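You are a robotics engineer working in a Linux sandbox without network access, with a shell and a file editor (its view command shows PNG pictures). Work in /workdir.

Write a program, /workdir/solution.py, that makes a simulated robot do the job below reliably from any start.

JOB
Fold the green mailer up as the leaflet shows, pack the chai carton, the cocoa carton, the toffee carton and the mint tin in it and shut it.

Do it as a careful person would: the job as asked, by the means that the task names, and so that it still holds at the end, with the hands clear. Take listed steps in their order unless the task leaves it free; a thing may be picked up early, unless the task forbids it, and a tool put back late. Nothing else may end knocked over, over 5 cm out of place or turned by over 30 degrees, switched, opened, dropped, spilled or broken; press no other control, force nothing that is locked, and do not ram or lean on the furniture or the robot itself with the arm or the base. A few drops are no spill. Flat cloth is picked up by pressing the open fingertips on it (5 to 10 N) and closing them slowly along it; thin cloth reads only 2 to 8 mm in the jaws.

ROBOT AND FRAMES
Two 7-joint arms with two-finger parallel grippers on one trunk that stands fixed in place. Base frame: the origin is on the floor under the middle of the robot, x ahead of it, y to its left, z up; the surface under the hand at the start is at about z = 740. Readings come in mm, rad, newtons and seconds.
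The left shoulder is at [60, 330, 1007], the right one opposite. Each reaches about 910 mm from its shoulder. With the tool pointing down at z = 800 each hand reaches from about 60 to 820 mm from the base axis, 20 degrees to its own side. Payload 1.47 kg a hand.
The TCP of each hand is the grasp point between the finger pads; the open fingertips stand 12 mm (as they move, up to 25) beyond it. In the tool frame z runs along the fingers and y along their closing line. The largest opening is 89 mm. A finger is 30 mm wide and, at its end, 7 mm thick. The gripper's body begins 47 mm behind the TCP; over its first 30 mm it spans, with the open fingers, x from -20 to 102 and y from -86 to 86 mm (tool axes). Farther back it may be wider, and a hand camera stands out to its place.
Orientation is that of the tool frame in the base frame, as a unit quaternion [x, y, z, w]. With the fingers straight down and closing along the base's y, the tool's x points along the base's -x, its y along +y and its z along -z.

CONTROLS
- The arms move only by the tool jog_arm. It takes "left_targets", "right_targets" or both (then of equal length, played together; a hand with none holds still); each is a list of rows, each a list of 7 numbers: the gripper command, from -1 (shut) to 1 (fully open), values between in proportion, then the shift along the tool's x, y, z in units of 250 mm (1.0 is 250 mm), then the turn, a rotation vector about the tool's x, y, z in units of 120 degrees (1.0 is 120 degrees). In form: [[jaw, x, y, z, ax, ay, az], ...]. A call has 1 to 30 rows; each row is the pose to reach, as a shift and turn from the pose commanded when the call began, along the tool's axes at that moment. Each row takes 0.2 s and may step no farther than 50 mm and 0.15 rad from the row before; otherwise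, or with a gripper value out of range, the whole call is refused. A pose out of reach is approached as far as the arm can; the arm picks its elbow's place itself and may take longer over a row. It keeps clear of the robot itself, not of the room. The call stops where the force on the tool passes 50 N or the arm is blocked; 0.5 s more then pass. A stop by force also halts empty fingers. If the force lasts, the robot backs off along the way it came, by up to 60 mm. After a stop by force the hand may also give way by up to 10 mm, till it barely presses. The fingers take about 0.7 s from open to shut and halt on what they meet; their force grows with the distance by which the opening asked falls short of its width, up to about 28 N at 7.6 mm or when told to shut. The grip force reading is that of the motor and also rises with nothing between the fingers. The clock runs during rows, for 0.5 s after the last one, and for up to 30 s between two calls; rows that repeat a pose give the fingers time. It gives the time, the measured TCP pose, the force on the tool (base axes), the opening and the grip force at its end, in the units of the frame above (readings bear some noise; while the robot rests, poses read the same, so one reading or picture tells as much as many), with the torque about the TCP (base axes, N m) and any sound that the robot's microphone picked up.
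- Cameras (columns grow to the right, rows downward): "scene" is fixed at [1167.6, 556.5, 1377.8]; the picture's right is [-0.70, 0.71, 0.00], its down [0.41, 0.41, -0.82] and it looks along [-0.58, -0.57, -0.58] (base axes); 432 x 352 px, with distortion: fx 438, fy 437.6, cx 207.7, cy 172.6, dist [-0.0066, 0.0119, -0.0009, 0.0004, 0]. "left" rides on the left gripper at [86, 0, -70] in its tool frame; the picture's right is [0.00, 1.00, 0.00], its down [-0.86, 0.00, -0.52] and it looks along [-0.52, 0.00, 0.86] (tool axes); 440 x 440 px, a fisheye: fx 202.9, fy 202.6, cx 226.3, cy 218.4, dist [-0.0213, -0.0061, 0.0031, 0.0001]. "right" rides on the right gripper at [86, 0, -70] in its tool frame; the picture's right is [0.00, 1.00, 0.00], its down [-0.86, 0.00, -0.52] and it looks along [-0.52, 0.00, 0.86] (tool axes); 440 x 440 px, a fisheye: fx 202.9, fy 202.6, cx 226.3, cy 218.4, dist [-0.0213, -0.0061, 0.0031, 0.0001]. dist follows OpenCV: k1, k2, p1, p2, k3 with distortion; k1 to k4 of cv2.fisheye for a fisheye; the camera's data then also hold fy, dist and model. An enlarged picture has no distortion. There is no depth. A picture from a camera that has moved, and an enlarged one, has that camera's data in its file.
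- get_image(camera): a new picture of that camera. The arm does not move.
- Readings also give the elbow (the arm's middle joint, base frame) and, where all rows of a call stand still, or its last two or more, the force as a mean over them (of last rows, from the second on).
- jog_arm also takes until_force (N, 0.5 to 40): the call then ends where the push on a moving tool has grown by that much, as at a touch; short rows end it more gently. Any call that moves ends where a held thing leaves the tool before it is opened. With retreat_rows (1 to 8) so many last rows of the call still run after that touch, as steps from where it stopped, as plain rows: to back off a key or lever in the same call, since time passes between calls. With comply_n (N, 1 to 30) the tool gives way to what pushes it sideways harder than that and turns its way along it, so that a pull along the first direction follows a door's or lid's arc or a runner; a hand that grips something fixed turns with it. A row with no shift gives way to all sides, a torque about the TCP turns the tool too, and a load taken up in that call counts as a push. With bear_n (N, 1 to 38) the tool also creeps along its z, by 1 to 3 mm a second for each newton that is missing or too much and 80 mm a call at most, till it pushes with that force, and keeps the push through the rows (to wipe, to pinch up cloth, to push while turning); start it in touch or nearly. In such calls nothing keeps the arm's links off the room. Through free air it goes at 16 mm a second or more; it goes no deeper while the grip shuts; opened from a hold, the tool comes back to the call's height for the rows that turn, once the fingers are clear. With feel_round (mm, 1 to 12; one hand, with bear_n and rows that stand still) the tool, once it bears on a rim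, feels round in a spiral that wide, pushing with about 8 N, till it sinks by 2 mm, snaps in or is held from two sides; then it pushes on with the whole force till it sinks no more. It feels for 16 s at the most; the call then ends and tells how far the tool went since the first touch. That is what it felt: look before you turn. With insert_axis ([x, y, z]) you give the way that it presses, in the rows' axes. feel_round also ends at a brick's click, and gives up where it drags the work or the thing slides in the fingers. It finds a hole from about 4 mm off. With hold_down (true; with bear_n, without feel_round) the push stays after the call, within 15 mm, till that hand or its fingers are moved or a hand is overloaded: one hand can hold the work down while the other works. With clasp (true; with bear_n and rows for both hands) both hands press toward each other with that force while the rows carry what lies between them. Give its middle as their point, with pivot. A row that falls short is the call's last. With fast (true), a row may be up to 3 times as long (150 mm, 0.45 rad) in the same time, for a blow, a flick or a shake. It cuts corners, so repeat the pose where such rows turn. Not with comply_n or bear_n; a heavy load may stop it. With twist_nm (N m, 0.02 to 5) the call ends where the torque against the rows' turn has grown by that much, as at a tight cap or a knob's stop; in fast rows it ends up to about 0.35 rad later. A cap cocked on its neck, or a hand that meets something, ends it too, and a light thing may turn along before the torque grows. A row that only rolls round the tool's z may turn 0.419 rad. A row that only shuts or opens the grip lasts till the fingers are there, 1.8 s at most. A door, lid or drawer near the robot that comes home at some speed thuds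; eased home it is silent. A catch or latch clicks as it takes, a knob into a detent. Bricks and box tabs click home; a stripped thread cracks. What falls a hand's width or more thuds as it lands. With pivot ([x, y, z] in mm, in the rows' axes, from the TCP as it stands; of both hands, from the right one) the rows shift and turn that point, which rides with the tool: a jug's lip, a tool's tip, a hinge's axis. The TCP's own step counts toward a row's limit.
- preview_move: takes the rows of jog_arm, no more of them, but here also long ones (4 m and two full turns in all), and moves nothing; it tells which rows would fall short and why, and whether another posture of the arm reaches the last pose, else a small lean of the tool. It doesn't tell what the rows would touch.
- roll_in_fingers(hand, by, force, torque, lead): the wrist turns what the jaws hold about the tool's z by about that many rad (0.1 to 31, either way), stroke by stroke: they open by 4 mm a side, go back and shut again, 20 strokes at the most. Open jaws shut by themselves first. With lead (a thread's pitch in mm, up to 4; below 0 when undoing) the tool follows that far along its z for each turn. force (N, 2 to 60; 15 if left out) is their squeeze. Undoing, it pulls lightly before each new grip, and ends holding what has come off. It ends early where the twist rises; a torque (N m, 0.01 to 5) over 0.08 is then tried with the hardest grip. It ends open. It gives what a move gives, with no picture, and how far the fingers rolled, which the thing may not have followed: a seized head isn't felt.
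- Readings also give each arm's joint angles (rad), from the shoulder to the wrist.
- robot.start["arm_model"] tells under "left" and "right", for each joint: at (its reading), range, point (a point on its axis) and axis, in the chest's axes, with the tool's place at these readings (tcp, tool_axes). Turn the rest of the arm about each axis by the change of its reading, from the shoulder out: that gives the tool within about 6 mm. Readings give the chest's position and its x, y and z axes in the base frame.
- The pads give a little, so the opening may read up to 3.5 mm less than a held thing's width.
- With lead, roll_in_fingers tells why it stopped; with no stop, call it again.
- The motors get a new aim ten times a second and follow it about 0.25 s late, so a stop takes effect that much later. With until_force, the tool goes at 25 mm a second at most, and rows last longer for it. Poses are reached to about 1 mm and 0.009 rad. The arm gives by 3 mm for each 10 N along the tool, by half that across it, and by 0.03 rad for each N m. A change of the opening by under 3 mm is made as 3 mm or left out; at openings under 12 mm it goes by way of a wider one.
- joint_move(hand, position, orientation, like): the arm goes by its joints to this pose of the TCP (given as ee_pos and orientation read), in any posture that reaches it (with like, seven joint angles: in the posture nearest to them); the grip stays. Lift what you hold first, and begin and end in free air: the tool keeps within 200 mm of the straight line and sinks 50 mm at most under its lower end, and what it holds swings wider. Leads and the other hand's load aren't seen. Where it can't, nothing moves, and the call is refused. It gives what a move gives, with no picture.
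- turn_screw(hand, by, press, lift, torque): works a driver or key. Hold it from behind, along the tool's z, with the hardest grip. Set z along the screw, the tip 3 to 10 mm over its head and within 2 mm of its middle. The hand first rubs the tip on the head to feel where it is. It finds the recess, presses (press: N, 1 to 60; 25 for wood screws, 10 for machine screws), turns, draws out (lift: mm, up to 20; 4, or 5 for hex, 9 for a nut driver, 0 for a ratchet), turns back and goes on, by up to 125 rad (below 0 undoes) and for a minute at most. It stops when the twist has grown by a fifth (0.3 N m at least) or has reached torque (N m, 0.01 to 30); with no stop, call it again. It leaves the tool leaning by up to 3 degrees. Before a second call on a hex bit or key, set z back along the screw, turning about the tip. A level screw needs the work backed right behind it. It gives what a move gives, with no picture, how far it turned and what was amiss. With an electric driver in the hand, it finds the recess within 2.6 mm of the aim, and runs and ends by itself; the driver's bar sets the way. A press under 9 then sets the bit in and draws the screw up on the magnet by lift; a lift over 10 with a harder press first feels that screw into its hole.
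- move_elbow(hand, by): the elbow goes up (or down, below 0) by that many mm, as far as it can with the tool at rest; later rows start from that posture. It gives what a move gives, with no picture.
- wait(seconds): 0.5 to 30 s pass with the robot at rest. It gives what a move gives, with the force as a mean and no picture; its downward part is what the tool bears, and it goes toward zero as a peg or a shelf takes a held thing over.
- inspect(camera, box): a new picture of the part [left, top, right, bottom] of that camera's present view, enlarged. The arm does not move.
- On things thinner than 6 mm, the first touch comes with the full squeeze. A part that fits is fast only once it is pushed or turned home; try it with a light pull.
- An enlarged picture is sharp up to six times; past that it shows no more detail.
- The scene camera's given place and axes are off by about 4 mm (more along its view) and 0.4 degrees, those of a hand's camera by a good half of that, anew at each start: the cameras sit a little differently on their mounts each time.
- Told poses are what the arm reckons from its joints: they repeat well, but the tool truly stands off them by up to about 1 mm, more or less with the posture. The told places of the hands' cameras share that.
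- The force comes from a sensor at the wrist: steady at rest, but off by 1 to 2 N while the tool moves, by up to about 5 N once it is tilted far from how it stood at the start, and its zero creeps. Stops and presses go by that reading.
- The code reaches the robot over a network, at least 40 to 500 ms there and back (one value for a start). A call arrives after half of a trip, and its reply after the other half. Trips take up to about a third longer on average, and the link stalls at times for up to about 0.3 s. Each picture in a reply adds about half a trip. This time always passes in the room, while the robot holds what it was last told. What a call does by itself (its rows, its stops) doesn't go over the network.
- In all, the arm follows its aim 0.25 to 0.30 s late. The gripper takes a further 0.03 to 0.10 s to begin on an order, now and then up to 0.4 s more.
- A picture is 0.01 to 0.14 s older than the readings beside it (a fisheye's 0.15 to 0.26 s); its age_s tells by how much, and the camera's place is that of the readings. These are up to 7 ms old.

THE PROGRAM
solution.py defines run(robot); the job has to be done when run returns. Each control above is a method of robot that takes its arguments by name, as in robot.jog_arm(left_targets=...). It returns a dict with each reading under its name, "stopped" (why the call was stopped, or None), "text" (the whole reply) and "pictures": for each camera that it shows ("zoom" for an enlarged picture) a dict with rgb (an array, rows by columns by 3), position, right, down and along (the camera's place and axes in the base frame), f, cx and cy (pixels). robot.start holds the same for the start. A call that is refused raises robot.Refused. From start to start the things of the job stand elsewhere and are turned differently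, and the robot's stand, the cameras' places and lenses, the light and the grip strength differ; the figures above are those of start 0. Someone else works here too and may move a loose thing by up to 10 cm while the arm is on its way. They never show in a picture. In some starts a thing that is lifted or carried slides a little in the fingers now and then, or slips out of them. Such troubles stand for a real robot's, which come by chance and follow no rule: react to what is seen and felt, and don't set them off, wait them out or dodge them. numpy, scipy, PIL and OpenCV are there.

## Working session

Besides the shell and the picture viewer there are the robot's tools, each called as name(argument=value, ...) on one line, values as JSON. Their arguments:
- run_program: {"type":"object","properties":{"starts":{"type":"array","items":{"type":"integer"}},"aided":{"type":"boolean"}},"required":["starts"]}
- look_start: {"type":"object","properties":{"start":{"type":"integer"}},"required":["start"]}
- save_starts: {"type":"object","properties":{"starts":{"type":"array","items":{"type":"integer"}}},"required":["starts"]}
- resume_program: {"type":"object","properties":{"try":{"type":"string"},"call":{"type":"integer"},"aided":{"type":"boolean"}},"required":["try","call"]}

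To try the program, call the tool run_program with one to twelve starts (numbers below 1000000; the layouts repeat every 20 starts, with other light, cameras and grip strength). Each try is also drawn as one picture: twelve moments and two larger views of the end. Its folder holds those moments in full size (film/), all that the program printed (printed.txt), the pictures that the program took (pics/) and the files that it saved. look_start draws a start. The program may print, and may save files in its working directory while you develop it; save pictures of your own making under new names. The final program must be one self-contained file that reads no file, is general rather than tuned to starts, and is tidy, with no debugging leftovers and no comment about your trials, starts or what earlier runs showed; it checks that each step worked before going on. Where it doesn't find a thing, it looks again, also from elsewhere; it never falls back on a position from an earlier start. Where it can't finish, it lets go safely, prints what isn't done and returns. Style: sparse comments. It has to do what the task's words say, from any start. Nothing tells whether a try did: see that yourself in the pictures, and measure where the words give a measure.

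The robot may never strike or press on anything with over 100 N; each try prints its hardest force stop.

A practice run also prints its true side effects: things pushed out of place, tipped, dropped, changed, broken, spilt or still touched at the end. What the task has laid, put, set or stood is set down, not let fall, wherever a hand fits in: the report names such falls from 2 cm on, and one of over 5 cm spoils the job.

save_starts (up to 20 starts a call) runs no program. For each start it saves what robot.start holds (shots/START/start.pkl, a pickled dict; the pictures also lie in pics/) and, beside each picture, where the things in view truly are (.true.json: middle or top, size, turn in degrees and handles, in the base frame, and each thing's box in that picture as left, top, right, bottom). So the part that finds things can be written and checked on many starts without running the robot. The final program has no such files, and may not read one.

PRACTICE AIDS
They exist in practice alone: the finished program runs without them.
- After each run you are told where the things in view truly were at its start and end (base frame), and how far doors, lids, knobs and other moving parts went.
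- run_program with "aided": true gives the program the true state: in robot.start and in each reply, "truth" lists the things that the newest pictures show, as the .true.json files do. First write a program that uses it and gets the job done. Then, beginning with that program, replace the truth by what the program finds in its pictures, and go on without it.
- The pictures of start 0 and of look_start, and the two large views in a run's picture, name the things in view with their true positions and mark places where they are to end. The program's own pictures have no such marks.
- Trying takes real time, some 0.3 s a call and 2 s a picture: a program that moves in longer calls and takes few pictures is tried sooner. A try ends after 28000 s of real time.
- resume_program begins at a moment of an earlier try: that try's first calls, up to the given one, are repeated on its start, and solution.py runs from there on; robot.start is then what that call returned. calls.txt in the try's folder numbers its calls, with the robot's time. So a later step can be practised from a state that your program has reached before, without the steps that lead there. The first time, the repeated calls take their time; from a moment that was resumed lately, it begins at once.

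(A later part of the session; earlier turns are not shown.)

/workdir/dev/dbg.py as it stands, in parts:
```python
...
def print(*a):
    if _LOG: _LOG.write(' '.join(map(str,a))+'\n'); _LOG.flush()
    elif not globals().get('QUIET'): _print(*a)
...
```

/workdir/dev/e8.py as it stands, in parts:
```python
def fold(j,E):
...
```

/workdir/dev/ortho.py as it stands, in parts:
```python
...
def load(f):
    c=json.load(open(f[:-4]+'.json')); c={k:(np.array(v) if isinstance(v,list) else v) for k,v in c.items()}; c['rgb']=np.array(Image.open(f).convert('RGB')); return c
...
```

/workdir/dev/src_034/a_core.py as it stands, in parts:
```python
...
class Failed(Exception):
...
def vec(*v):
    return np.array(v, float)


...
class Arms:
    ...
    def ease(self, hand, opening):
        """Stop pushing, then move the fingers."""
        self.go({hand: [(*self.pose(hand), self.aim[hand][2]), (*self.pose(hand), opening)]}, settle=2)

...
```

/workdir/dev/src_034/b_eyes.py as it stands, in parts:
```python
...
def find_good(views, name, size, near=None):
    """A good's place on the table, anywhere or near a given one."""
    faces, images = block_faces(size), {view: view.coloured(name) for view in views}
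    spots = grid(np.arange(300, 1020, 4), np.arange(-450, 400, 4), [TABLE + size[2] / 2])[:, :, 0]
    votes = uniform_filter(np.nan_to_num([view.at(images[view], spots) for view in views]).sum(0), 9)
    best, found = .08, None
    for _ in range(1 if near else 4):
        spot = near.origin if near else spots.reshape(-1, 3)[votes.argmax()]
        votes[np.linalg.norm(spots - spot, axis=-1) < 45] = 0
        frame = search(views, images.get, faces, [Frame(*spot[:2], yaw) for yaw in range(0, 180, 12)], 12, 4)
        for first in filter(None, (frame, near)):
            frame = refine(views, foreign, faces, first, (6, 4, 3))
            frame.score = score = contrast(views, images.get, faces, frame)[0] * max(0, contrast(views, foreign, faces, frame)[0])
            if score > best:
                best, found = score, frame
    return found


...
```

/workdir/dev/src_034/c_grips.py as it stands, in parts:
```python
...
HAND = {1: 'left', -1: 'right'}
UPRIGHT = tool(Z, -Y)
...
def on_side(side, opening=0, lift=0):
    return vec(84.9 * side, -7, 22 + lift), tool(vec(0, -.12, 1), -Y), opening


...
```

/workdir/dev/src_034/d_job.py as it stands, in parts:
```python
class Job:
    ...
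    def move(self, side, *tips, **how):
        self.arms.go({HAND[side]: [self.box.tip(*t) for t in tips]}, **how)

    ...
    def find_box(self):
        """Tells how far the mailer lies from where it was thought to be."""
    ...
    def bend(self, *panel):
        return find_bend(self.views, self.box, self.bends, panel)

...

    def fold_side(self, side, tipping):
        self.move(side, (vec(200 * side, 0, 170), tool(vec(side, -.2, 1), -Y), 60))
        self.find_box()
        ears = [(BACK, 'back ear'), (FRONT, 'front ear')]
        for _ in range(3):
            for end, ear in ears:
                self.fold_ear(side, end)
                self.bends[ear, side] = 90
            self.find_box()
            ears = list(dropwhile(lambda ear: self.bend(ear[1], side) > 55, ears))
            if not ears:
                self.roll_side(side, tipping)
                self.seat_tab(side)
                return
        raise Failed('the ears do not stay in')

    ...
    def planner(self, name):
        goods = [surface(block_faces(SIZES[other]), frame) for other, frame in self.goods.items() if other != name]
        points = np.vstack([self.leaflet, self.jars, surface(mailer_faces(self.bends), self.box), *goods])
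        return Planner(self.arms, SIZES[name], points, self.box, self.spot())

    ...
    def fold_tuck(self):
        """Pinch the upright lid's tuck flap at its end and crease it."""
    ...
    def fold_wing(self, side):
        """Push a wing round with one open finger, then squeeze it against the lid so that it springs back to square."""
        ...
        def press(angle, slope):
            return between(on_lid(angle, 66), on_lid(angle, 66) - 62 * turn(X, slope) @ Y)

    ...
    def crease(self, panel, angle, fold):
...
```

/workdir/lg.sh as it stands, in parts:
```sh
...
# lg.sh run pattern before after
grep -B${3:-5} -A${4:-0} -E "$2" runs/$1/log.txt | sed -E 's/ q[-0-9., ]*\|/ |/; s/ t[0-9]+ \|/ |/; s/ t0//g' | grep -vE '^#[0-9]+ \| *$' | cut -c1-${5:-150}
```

```bash
cd /workdir && sed -n 271,520p src/d_job.py
```

```text
    def fold_left(self):
        self.fold_side(1, 0)
        self.arms.ease('left', 36)
        self.move(1, on_side(1, 36, 110))
        self.park(1)
        y = min(135, self.edge - 115)
        self.carry(-1, Frame(485 - y / 7, y, 90))
        self.move(-1, on_side(-1, 36), on_side(-1, 36), on_side(-1, 36, 80), (vec(-130, -100, 170), UPRIGHT, 60))

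    def find_goods(self):
        """Find the goods that are still to be packed, and the jars behind them."""
        self.goods, wanted = {}, [name for name in SIZES if name not in self.packed]
        self.park(1, -1)
        for x, height in ((740, 190), (660, 260), (760, 260)):
            self.arms.go({HAND[s]: [(vec(x, self.edge - 240 + 130 * s, TABLE + height), tool(vec(-.6, 0, 1), X), 89)] for s in HAND})
            views = self.look()
            self.goods = {name: frame for name in wanted if (frame := self.goods.get(name) or find_good(views, name, SIZES[name]))}
            if len(self.goods) == len(wanted):
                known = [(block_faces(SIZES[name]), frame) for name, frame in self.goods.items()]
                self.jars = find_jars(views, known, self.leaflet[:, 1].max(), self.edge)
                return
        raise Failed('not to be seen: ' + ', '.join(name for name in wanted if name not in self.goods))

    def spot(self):
        """The narrow goods go side by side on the mailer's floor, the wide ones on top of them."""
        count = len(self.packed)
        return vec((26.5 if count < 2 else 30) * (-1) ** count, 0, 3 + (SIZES[self.packed[-2]][2] if count > 1 else 0))

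    def planner(self, name):
        goods = [surface(block_faces(SIZES[other]), frame) for other, frame in self.goods.items() if other != name]
        points = np.vstack([self.leaflet, self.jars, surface(mailer_faces(self.bends), self.box), *goods])
        return Planner(self.arms, SIZES[name], points, self.box, self.spot())

    def holds(self, side):
        return self.arms.opening(HAND[side]) > self.arms.aim[HAND[side]][2] + 2

    def check_hold(self, side):
        if not self.holds(side):
            raise Failed('a good slipped out of the fingers')

    def pick(self, name, side, grip, slack):
        """Grip a good after a last look at it; gives the shut grip."""
        hand, size, expected = HAND[side], SIZES[name], self.goods[name]
        self.arms.go({hand: way_in(expected, grip)[:2]})
        frame = find_good(self.look(), name, size, expected)
        if frame:
            frame = self.goods[name] = Frame(*frame.origin[:2], expected.yaw + wrap(frame.yaw - expected.yaw, 180))
        if not frame or frame.gap(expected) > 14:
            raise Failed(f'the {name} has been moved')
        self.arms.go({hand: way_in(frame, grip)[2:]}, step=15)
        width = size[np.abs(grip[1][:2, 1]).argmax()]
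        shut = (*grip[:2], width - SQUEEZE)
        self.arms.go({hand: [(*frame.tip(*grip[:2], width)[:2], shut[2])]}, settle=4)
        if not self.holds(side) or self.arms.opening(hand) > width + slack:
            raise Failed(f'the {name} is not square between the fingers')
        return shut

    def set_down(self, side, place, shut, opening):
        hand = HAND[side]
        self.arms.go({hand: [place.tip(*backed(shut, 0, 12))]}, step=15)
        self.check_hold(side)
        self.arms.go({hand: [place.tip(*backed(shut, 0, -1))]}, step=2.5, until_force=4)
        self.arms.go({hand: [self.arms.shifted(hand, 0 * Z, opening)]}, settle=3)

    def fetch(self, name, planner):
        """Bring a good that is far off or hemmed in to where it is easier to grip."""
        goals = [Frame(x, y, self.goods[name].yaw + by) for x in range(580, 790, 25) for by in range(-60, 61, 30)
                 for y in np.arange(self.leaflet[:, 1].max() + 80, self.edge - 50, 30)]
        cost, way = planner.fetching(self.goods[name], goals)
        if not way:
            raise Failed(f'no hand gets at the {name}')
        side, grip, goal = way
        print('fetch', name, side, 'lean %.0f to %.0f,%.0f cost %.0f' % (np.degrees(np.arccos(-grip[1][2, 2])), *goal.origin[:2], cost))
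        shut = self.pick(name, side, grip, 7)
        self.arms.go({HAND[side]: way_over(self.goods[name], goal, shut)}, step=30)
        self.set_down(side, goal, shut, grip[2])
        self.arms.go({HAND[side]: way_out(goal, grip)})
        self.goods[name] = find_good(self.look(), name, SIZES[name], goal) or goal

    def stow(self, name, side, grip):
        size, (x, _, floor) = SIZES[name], self.spot()
        shut, loose = self.pick(name, side, grip, 2.5)[2], size[1] + 7
        self.rise(side, 78)
        self.check_hold(side)
        self.move(side, in_mailer(size, x, -90, 78, shut))
        self.find_box()
        self.check_hold(side)
        self.move(side, in_mailer(size, x, 0, 76, shut))
        self.set_down(side, self.box, in_mailer(size, x, 0, floor, shut), loose)
        self.move(side, in_mailer(size, x, 0, floor + 20, loose), step=8)
        self.move(side, in_mailer(size, x, 0, 80, loose), in_mailer(size, x, -20, 105, 80))
        view = self.look()[1 + HANDS.index(HAND[side])]
        top = self.box.world(self.spot() + grid(np.arange(-14, 15, 2), np.arange(-20, 21, 2), [size[2]]))
        print('in box', view.at(view.coloured(name), top).mean())
        if view.at(view.coloured(name), top).mean() < .25:
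            raise Failed(f'the {name} is not to be seen in its place')
        self.packed.append(name)
        del self.goods[name]
        self.move(side, in_mailer(size, x, -40, 125, 80))

    def pack(self):
        self.find_box()
        self.find_goods()
        for name in SIZES:
            for tries_left in range(8, -1, -1):
                try:
                    self.park(1, -1)
                    planner = self.planner(name)
                    cost, way = planner.packing(self.goods[name])
                    print('pack', name, way and way[0], round(cost))
                    if cost < PACKABLE:
                        self.stow(name, *way)
                    else:
                        self.fetch(name, planner)
                except Failed as e:
                    print('retry', e)
                    if not tries_left:
                        raise
                    self.let_go()
                    self.find_goods()
                if name in self.packed:
                    break
            else:
                raise Failed(f'no grip was found to pack the {name}')

    def fold_tuck(self):
        """Pinch the upright lid's tuck flap at its end and crease it."""
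        def at(angle, opening=0, back=0):
            flap, along = turn(X, angle), turn(Y, -22) @ X
            return vec(0, 51.6, 159.1) + flap @ (vec(56, 0, 29) + back * along), flap @ tool(along, Z), opening

        self.move(1, at(0, 60, 75), at(0, 60, 10))
        self.move(1, at(0, 50), at(0, 10), at(0), step=10, settle=3)
        self.move(1, *[at(a) for a in span(0, 124)])
        self.arms.wait(4)
        self.move(1, *[at(a) for a in span(124, 70)], at(70, 24), at(70, 24), at(70, 24, 100))

    def fold_wing(self, side):
        """Push a wing round with one open finger, then squeeze it against the lid so that it springs back to square."""
        def at(angle, radius, opening, swing, slope=.7):
            axes = tool(vec(side * cs(swing)[0], cs(swing)[1], slope), Z)
            across = axes[:, 1] * np.sign(axes[1, 1])
            corner = vec(side * (77 + radius * cs(angle)[0]), 51.6 - radius * cs(angle)[1], 112)
            return corner + across * opening / 2 - 15 * axes[:, 0], axes, opening

        self.move(side, at(-20, 100, 50, 10, 1.1), at(-50, 42, 50, 15))
        self.move(side, *[at(a, np.interp(a, [-50, 0, 60], [42, 30, 36]), 50, np.interp(a, [40, 100], [15, 0]))
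                          for a in span(-50, 115)], step=10)
        self.move(side, *[at(a, 36, 36 * cs(a)[1] + np.interp(a, [115, 135], [12, 1.5]), 0) for a in span(115, 162)], step=5)
        self.arms.wait(3)
        self.move(side, at(120, 45, 50, 0), at(90, 60, 70, 0), at(35, 120, 70, 0, 1.1), step=20)

    def lower_lid(self, start):
        """One left finger leads the lid down while the other bends the tuck flap in behind the front wall."""
        def on_lid(angle, along, bend=0, beyond=0):
            return vec(0, 51.6, 59.5) + turn(X, angle) @ (along * Z + turn(X, bend) @ vec(0, 1.5, beyond))

        def between(rear, front):
            return (rear + front) / 2, tool(np.cross(X, rear - front), X), np.linalg.norm(rear - front)

        def guide(angle, along, bend, beyond, lag=0):
            return between(on_lid(angle - lag, along), on_lid(angle, 99.6, bend, beyond))

        def press(angle, slope):
            return between(on_lid(angle, 66), on_lid(angle, 66) - 62 * turn(X, slope) @ Y)

        keys = (20, 74, 104, 36, 5), (35, 68, 110, 36, 2), (48, 66, 116, 35), (58, 66, 116, 34), (66, 66, 112, 31), (71, 66, 109, 26)
        way = [guide(start, 93, 66, 38, 5.5), guide(start + 2, 81, 90, 36, 8), *[guide(*key) for key in keys if key[0] > start + 5],
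               *[press(*key) for key in ((73, 11), (79, 7), (86, 3), (89, 2), (92.5, 2))]]
        self.move(1, backed(way[0], 50))
        zero = {hand: self.arms.force(hand) for hand in HANDS}
        for grip in way:
            self.arms.press('right', 14, zero['right'][2])
            self.move(1, grip, step=8)
            if np.linalg.norm(self.arms.force('left') - zero['left']) > 10:
                raise Failed('the lid is caught')

    def hold_corner(self, side):
        point, axes, opening = on_corner(side, 30, 50)
        for _ in range(3):
            self.move(side, (point + vec(40 * side, 0, 20), axes, opening))
            if self.find_box() < 10:
                break
        self.move(side, (point, axes, opening), on_corner(side, 30), on_corner(side), settle=3)
        if self.arms.opening(HAND[side]) < 4:
            raise Failed('the side wall is not between the fingers')

    def leave_corner(self, side):
        point, axes, opening = on_corner(side, 30, 50)
        self.move(side, on_corner(side, 30), on_corner(side, 30), (point, axes, opening), (point + 70 * side * X, axes, opening))

    def crease(self, panel, angle, fold):
        self.bends[panel] = angle
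        for _ in range(3):
            fold(*filter(None, panel[1:]))
            self.find_box()
            if self.bend(*panel) > angle / 2:
                return
        raise Failed(f"the lid's {panel[0]} does not stay folded")

    def fold_flaps(self):
        self.park(1, -1)
        self.hold_corner(-1)
        self.move(1, (vec(190, 50, 220), tool(vec(1, 0, .8), -Y), 60))
        self.crease(('tuck', 0), 72, self.fold_tuck)
        self.crease(('wing', 1), 92, self.fold_wing)
        self.park(1)
        self.hold_corner(1)
        self.leave_corner(-1)
        self.crease(('wing', -1), 92, self.fold_wing)
        self.leave_corner(1)
        self.park(1, -1)

    def shut(self):
        for _ in range(3):
            self.move(-1, (vec(-175, 0, 105), tool(vec(-.4, 0, 1), -Y), 50), on_rim(60, 30))
            self.find_box()
            self.move(-1, on_rim(20, 8), on_rim(0, 4), step=20)
            with suppress(Failed):
                self.lower_lid(min(60, self.bends.get(('lid', 0), 0)))
            self.let_go()
            self.park(1, -1)
            self.arms.wait(5)
            self.bends['lid', 0] = self.bends['tuck', 0] = 90
            for _ in range(2):
                self.find_box()
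                self.bends['lid', 0] = self.bend('lid', 0)
                if self.bends['lid', 0] >= 85:
                    return
            if min(self.bend('wing', side) for side in HAND) < 50:
                break
        raise Failed('the lid does not stay shut')

    def let_go(self):
        for side, hand in HAND.items():
            if self.arms.pose(hand)[0][2] < TABLE + 200:
                with suppress(Failed):
                    if self.holds(side) and self.arms.aim[hand][2] > 25:
                        self.arms.go({hand: [self.arms.shifted(hand, -110 * Z)]}, step=4, until_force=4)
                with suppress(Failed):
                    self.arms.ease(hand, min(89, self.arms.opening(hand) + 12))
                    back = -70 * self.arms.aim[hand][1][:, 2]
                    self.arms.go({hand: [self.arms.shifted(hand, back + up * Z) for up in (0, 70)]}, step=20)
```

```bash
cd /workdir && ls runs | tail -9; ls runs/034_start136; for d in runs/034_*; do echo $d; grep '^END' $d/log.txt | tail -1 | cut -c1-420; done
```

```text
033_start96
034_start121
034_start122
034_start124
034_start125
034_start126
034_start129
034_start133
034_start136
calls.txt
film
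film.png
log.txt
pics
printed.txt
solution.py
states.pkl
runs/034_start121
END 469,113,90 s0.62 err -0.0,-1.4,0.1 E231 M 1,-0,1 90 t0 leaf 554,-332 mint 27,-1,12 0 t0 toff -27,-2,13 -180 t0 chai 29,-2,32 -180 t0 coco -30,-2,33 -180 t0 bw=91 fw=89 lbe=90 lfe=89 liw=99 llw=94 low=90 lwt=80 lid=90 rbe=89 rfe=89 riw=97 rlw=95 row=90 rwt=83 tf=89
runs/034_start122
END 485,16,90 s0.63 err -0.9,-0.4,0.1 E132 M 0,-1,1 90 t0 leaf 565,-434 mint 27,-1,12 -180 t0 toff -27,-1,13 0 t0 chai 28,-4,32 -180 t0 coco -29,-1,33 -180 t0 bw=91 fw=89 lbe=90 lfe=89 liw=99 llw=96 low=90 lwt=80 lid=90 rbe=89 rfe=89 riw=96 rlw=93 row=90 rwt=84 tf=89
runs/034_start124
END 471,110,90 s0.52 err -1.3,-0.8,0.0 E229 M 1,-1,1 90 t0 leaf 541,-317 mint 27,-4,12 0 t0 toff -27,-2,13 0 t0 chai 29,-3,32 0 t0 coco -29,-3,33 0 t0 bw=91 fw=89 lbe=90 lfe=90 liw=100 llw=95 low=90 lwt=80 lid=91 rbe=89 rfe=89 riw=98 rlw=95 row=90 rwt=81 tf=88
runs/034_start125
END 470,110,90 s0.50 err 0.5,-0.4,0.2 E226 M 0,1,1 90 t0 leaf 510,-322 mint 27,-3,12 180 t0 toff -27,-3,13 180 t0 chai 28,-1,32 -180 t0 coco -30,1,33 -179 t0 bw=91 fw=89 lbe=90 lfe=89 liw=98 llw=94 low=90 lwt=81 lid=91 rbe=89 rfe=89 riw=98 rlw=96 row=90 rwt=82 tf=88
runs/034_start126
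END 470,115,89 s0.55 err -0.5,-0.3,0.1 E228 M 0,-0,1 89 t0 leaf 546,-329 mint 28,-2,12 179 t0 toff -27,-3,13 179 t0 chai 28,-3,32 179 t0 coco -28,-3,33 -1 t0 bw=91 fw=89 lbe=90 lfe=89 liw=98 llw=94 low=90 lwt=81 lid=91 rbe=89 rfe=89 riw=98 rlw=95 row=90 rwt=81 tf=88
runs/034_start129
END 484,15,90 s0.56 err -0.2,0.1,-0.0 E132 M -0,-0,1 90 t0 leaf 509,-394 mint 30,-1,12 179 t0 toff -25,-2,13 0 t0 chai 28,-3,32 0 t0 coco -28,-2,33 180 t0 bw=91 fw=89 lbe=90 lfe=89 liw=99 llw=94 low=90 lwt=80 lid=91 rbe=89 rfe=89 riw=96 rlw=95 row=90 rwt=83 tf=89
runs/034_start133
END 467,116,90 s0.47 err -1.8,0.1,-0.1 E231 M -0,-2,1 90 t0 leaf 597,-337 mint 27,-2,12 0 t0 toff -27,-2,13 0 t0 chai 29,-3,32 180 t0 coco -30,-4,33 180 t0 bw=91 fw=89 lbe=90 lfe=89 liw=99 llw=93 low=90 lwt=80 lid=90 rbe=89 rfe=89 riw=99 rlw=93 row=90 rwt=80 tf=90
runs/034_start136
END 467,132,88 s0.42 err -0.2,-0.0,0.1 E279 M 0,-0,1 88 t0 leaf 588,-276 mint 29,5,12 0 t0 toff -28,-5,13 178 t0 chai 27,-1,32 -2 t0 coco -31,-1,33 178 t0 bw=91 fw=89 lbe=89 lfe=89 liw=98 llw=96 low=90 lwt=81 lid=91 rbe=89 rfe=89 riw=87 rlw=95 row=90 rwt=93 tf=89
```

```bash
cd /workdir && grep -nE 'rwt=|STEP' runs/034_start136/log.txt | sed -E 's/ q[-0-9., ]*\|/ |/' | cut -c1-170 | tail -30
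```

```text
1:STEP survey #0 t0
8:STEP fold_front #15 t16
82:STEP fold_back #102 t176
100:STEP fold_right #122 t224
134:STEP fold_left #159 t308
153:#180 t362 |L 80,-7,64 o56 F3,-1,1 |R -88,-9,8 o9 F-2,-0,1 | M -3,0,2 91 t0 riw=12 row=90 rwt=33  
154:#181 t366 |L 71,-7,23 o37 F-2,-0,0 |R -86,-8,8 o9 F2,0,-1 | M -0,1,2 91 t0 riw=44 rwt=99  
155:#182 t368 |L 83,-7,24 o16 F-3,-0,-0 T3,16,-1 |R -85,-8,8 o9 F3,-0,-1 | rfe=89 riw=95 rwt=75  
156:#183 t370 |L 85,-7,23 o10 F-2,-0,0 |R -86,-9,8 o9 F2,0,-0 | riw=101 rwt=80  
165:END 466,135,90 s0.00 err -0.3,2.0,0.0 E279 M -2,-0,1 90 t0 leaf 588,-276 mint -319,-394,9 154 t0 toff 97,-457,10 -65 t0 chai -59,-384,11 135 t0 coco -187,-326,10 -126
166:STEP pack #192 t387
319:END 462,133,90 s0.28 err -0.4,-1.3,-0.0 E279 M 1,-0,1 90 t0 leaf 588,-276 mint 28,-0,12 0 t0 toff -27,-4,13 180 t0 chai 29,-2,32 0 t0 coco -30,-1,33 -180 t0 bw=90 fw=
320:STEP fold_flaps #374 t708
347:#407 t795 |L 86,-21,36 o10 F3,1,-0 |R -84,-22,38 o10 F-1,-1,3 | riw=86 rwt=94  
360:END 467,132,88 s0.39 err -0.3,-0.2,0.4 E279 M 0,-0,1 88 t0 leaf 588,-276 mint 29,4,12 0 t0 toff -28,-4,13 178 t0 chai 26,-2,32 -2 t0 coco -32,-0,33 178 t0 bw=90 fw=89
361:STEP shut #421 t829
395:END 467,132,88 s0.42 err -0.2,-0.0,0.1 E279 M 0,-0,1 88 t0 leaf 588,-276 mint 29,5,12 0 t0 toff -28,-5,13 178 t0 chai 27,-1,32 -2 t0 coco -31,-1,33 178 t0 bw=91 fw=89
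```

```bash
cd /workdir && sed -n '340,350p' runs/034_start136/log.txt | sed -E 's/ q[-0-9., ]*\|/ |/' | cut -c1-220; echo; sed -n '153,163p' runs/034_start136/log.txt | sed -E 's/ q[-0-9., ]*\|/ |/' | cut -c1-220; echo; grep -A30 'STEP fold_flaps' runs/034_start133/log.txt | sed -n '24,30p' | sed -E 's/ q[-0-9., ]*\|/ |/' | cut -c1-200; python3 - <<'E'
import json,glob
f=sorted(glob.glob('shots/100/**/*.true.json',recursive=True))
print(f)
d=json.load(open([x for x in f if 'scene' in x][0]))
for t in (d if isinstance(d,list) else d.get('things',d)):
    if 'wall top' in t['name'] or 'inner' in t['name']: print(t)
E
```

```text
#397 t777 |L 187,18,102 o70 |   
  SEE #400 box 464,130,90 s0.35 err 0.9,-2.8,-0.5 gap 2.5 1.8s
  BEND ('wing', 1) 95
#401 t785 |L 274,-115,267 o87 F1,-0,-1 T5,18,-3 |   
#402 t787 |L 125,-47,107 o30 | toff -24,-3,13 179 t0   
#403 t789 |   
  SEE #406 box 464,132,89 s0.27 err 0.6,-0.9,-0.8 gap 1.9 1.3s
#407 t795 |L 86,-21,36 o10 F3,1,-0 |R -84,-22,38 o10 F-1,-1,3 | riw=86 rwt=94  
#408 t798 |L 85,-21,37 o10 |R -155,-47,88 o30 F1,-0,-1 | toff -29,-5,13 179 t0 chai 26,-2,33 -1 t0   
#409 t802 |R -106,110,100 o50 F1,-0,-2 T-5,-27,-6 |   
#410 t807 |L 85,-21,36 o10 F2,0,-0 |R -71,44,100 o50 F-1,-0,-2 T1,-28,-8 | M -0,-0,3 89 t0 llw=118 lid=2  

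#180 t362 |L 80,-7,64 o56 F3,-1,1 |R -88,-9,8 o9 F-2,-0,1 | M -3,0,2 91 t0 riw=12 row=90 rwt=33  
#181 t366 |L 71,-7,23 o37 F-2,-0,0 |R -86,-8,8 o9 F2,0,-1 | M -0,1,2 91 t0 riw=44 rwt=99  
#182 t368 |L 83,-7,24 o16 F-3,-0,-0 T3,16,-1 |R -85,-8,8 o9 F3,-0,-1 | rfe=89 riw=95 rwt=75  
#183 t370 |L 85,-7,23 o10 F-2,-0,0 |R -86,-9,8 o9 F2,0,-0 | riw=101 rwt=80  
#184 t372 |L 84,-8,23 o10 F-1,4,10 |   
#185 t374 |L F-1,5,16 T19,5,3 |   ['heard: click']
#186 t376 |L 85,-8,23 o36 | riw=98  
#187 t377 |L 84,-7,132 o36 F-0,1,-0 |   
#188 t380 |L 200,-101,269 o89 F1,-1,-0 |   
#189 t382 |   
#190 t385 |R -156,6,8 o9 | M -70,15,2 91 t0   

#330 t523 |L 242,-110,270 o89 F0,0,1 | mint 29,-2,12 1 t0   
#331 t525 |L 125,-48,109 o30 F-1,0,0 |   
#332 t526 |L 125,-47,108 o30 F-1,1,-0 |   
  SEE #335 box 468,116,90 s0.29 err -1.3,-1.2,-0.0 gap 1.5 1.2s
#336 t531 |L 86,-22,38 o10 F2,-0,0 T-7,-17,4 |R -84,-24,38 o10 F-3,-0,0 |   
#337 t533 |L F-0,2,4 |R -155,-47,89 o30 F-1,0,1 | coco -31,-3,33 -180 t0   
#338 t537 |R -106,110,100 o48 |   
['shots/100/pics/000_left.true.json', 'shots/100/pics/000_right.true.json', 'shots/100/pics/000_scene.true.json']
{'name': 'green mailer right wall top', 'centre': [451.0, 71.0, 741.0], 'moves': 'turns', 'axis': [-0.19, 0.98, 0.0], 'pivot': [454.0, 72.0, 741.0], 'now': -0.0, 'shut_open': [90.0, 0.0], 'box': [247, 178, 283, 191]}
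{'name': 'green mailer right inner wall', 'centre': [420.0, 65.0, 741.0], 'handles': [[400.0, 61.0, 741.0]], 'moves': 'turns', 'axis': [-0.19, 0.98, 0.0], 'pivot': [448.0, 71.0, 741.0], 'now': -0.0, 'shut_open': [90.0, 0.0], 'box': [247, 168, 290, 189]}
{'name': 'green mailer left wall top', 'centre': [745.0, 127.0, 741.0], 'moves': 'turns', 'axis': [0.19, -0.98, 0.0], 'pivot': [742.0, 127.0, 741.0], 'now': -0.0, 'shut_open': [90.0, 0.0], 'box': [186, 254, 229, 275]}
```

```bash
cd /workdir && cat ed.py && python3 - <<'E'
import re
p='src/d_job.py'; s=open(p).read()
def rep(a,b):
    global s
    assert s.count(a)==1,(a,s.count(a)); s=s.replace(a,b)
rep('''    def fold_side(self, side, tipping):
''','''    def level_side(self, side):
        """Let go of a locked wall and press its top flat, so that the tab is fully home."""
        self.arms.ease(HAND[side], 36)
        self.move(side, on_side(side, 36, 65), on_side(side, 0, 65), on_side(side, 0, 45), settle=2)
        self.arms.press(HAND[side], 11)
        self.move(side, on_side(side, 0, 60), on_side(side, 36, 100))

    def fold_side(self, side, tipping):
''')
rep('''        self.arms.ease('left', 36)
        self.move(1, on_side(1, 36, 110))
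''','''        self.level_side(1)
''')
rep('''        self.move(-1, on_side(-1, 36), on_side(-1, 36), on_side(-1, 36, 80), (vec(-130, -100, 170), UPRIGHT, 60))
''','''        self.level_side(-1)
        self.move(-1, (vec(-130, -100, 170), UPRIGHT, 60))
''')
s=re.sub(r" +print\('(fetch|pack|retry|in box)'.*\n","",s)
rep("except Failed as e:","except Failed:")
rep("cost, way = planner.fetching","_, way = planner.fetching")
rep('''    def crease(self, panel, angle, fold):
        self.bends[panel] = angle
        for _ in range(3):
            fold(*filter(None, panel[1:]))
            self.find_box()
            if self.bend(*panel) > angle / 2:
                return
        raise Failed(f"the lid's {panel[0]} does not stay folded")
''','''    def fold_flap(self, flap, side, angle):
        self.bends[flap, side] = angle
        for _ in range(3):
            if flap == 'tuck':
                self.fold_tuck()
            else:
                self.fold_wing(side)
            self.find_box()
            if self.bend(flap, side) > angle / 2:
                return
        raise Failed(f"the lid's {flap} does not stay folded")
''')
rep("self.crease(('tuck', 0), 72, self.fold_tuck)","self.fold_flap('tuck', 0, 72)")
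rep("self.crease(('wing', 1), 92, self.fold_wing)","self.fold_flap('wing', 1, 92)")
rep("self.crease(('wing', -1), 92, self.fold_wing)","self.fold_flap('wing', -1, 92)")
open(p,'w').write(s)
p='src/b_eyes.py'; s=open(p).read()
rep("frame.score = score = contrast","score = contrast")
open(p,'w').write(s)
E
cat >> dev/dbg.py <<'E'
def _trace(name):
    old=getattr(Job,name)
    def f(s,*a):
        print(name,*[x for x in a if isinstance(x,(str,int))])
        try: return old(s,*a)
        except Failed as e: print('retry',name,e); raise
    setattr(Job,name,f)
for _n in ('fetch','stow','level_side'): _trace(_n)
E
./mk.sh /tmp/none.py; cat emu.sh; O=-n ./emu.sh 0 1 2 3 2>&1 | tail -8 | cut -c1-200
```

```text
import glob
def rep(a,b,count=1):
    hits=[f for f in glob.glob('/workdir/src/*.py') if a in open(f).read()]
    assert len(hits)==1,(a,hits)
    s=open(hits[0]).read(); assert count==0 or s.count(a)==count,(a,s.count(a)); open(hits[0],'w').write(s.replace(a,b))
def redef(name,text):
    import re
    for f in glob.glob('/workdir/src/*.py'):
        s=open(f).read(); m=re.search(r'^( {0,4})def %s\(.*?(?=^ {0,%d}\S|\Z)'%(name,4 if re.search(r'^    def %s\('%name,s,re.M) else 0),s,re.M|re.S)
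        if m:
            tail=m.group(0)[len(m.group(0).rstrip('\n')):]; open(f,'w').write(s[:m.start()]+(text.strip('\n')+tail if text else '')+s[m.end():]); return
    raise KeyError(name)
#!/bin/bash
a=();b=();i=0; for n in "$@"; do if ((i++%2)); then a+=($n); else b+=($n); fi; done
(python3 dev/emu.py $O ${a[@]} > /tmp/e1.txt 2>&1 &  python3 dev/emu.py $O ${b[@]} > /tmp/e2.txt 2>&1; wait); cat /tmp/e1.txt /tmp/e2.txt | sort -n | sed -E 's/fetch //g; s/ lean / L/g; s/ to [-0-9,]+ cost / c/g' | cut -c1-600
0 [survey: rlim7 16@survey]; FAILED nothing was felt under the fingers; [fold_flaps: llim4 20@fold_wing, rJ4 20@leave_corner, rREACH -1@hold_corner] 2s
1 FAILED nothing was felt under the fingers; [fold_flaps: rJ4 18@leave_corner, rREACH -1@hold_corner] 2s
2 FAILED nothing was felt under the fingers; [fold_flaps: llim4 16@fold_wing, rlim4 18@fold_wing] 2s
3 FAILED nothing was felt under the fingers; [fold_flaps: rREACH -1@hold_corner] 2s
```

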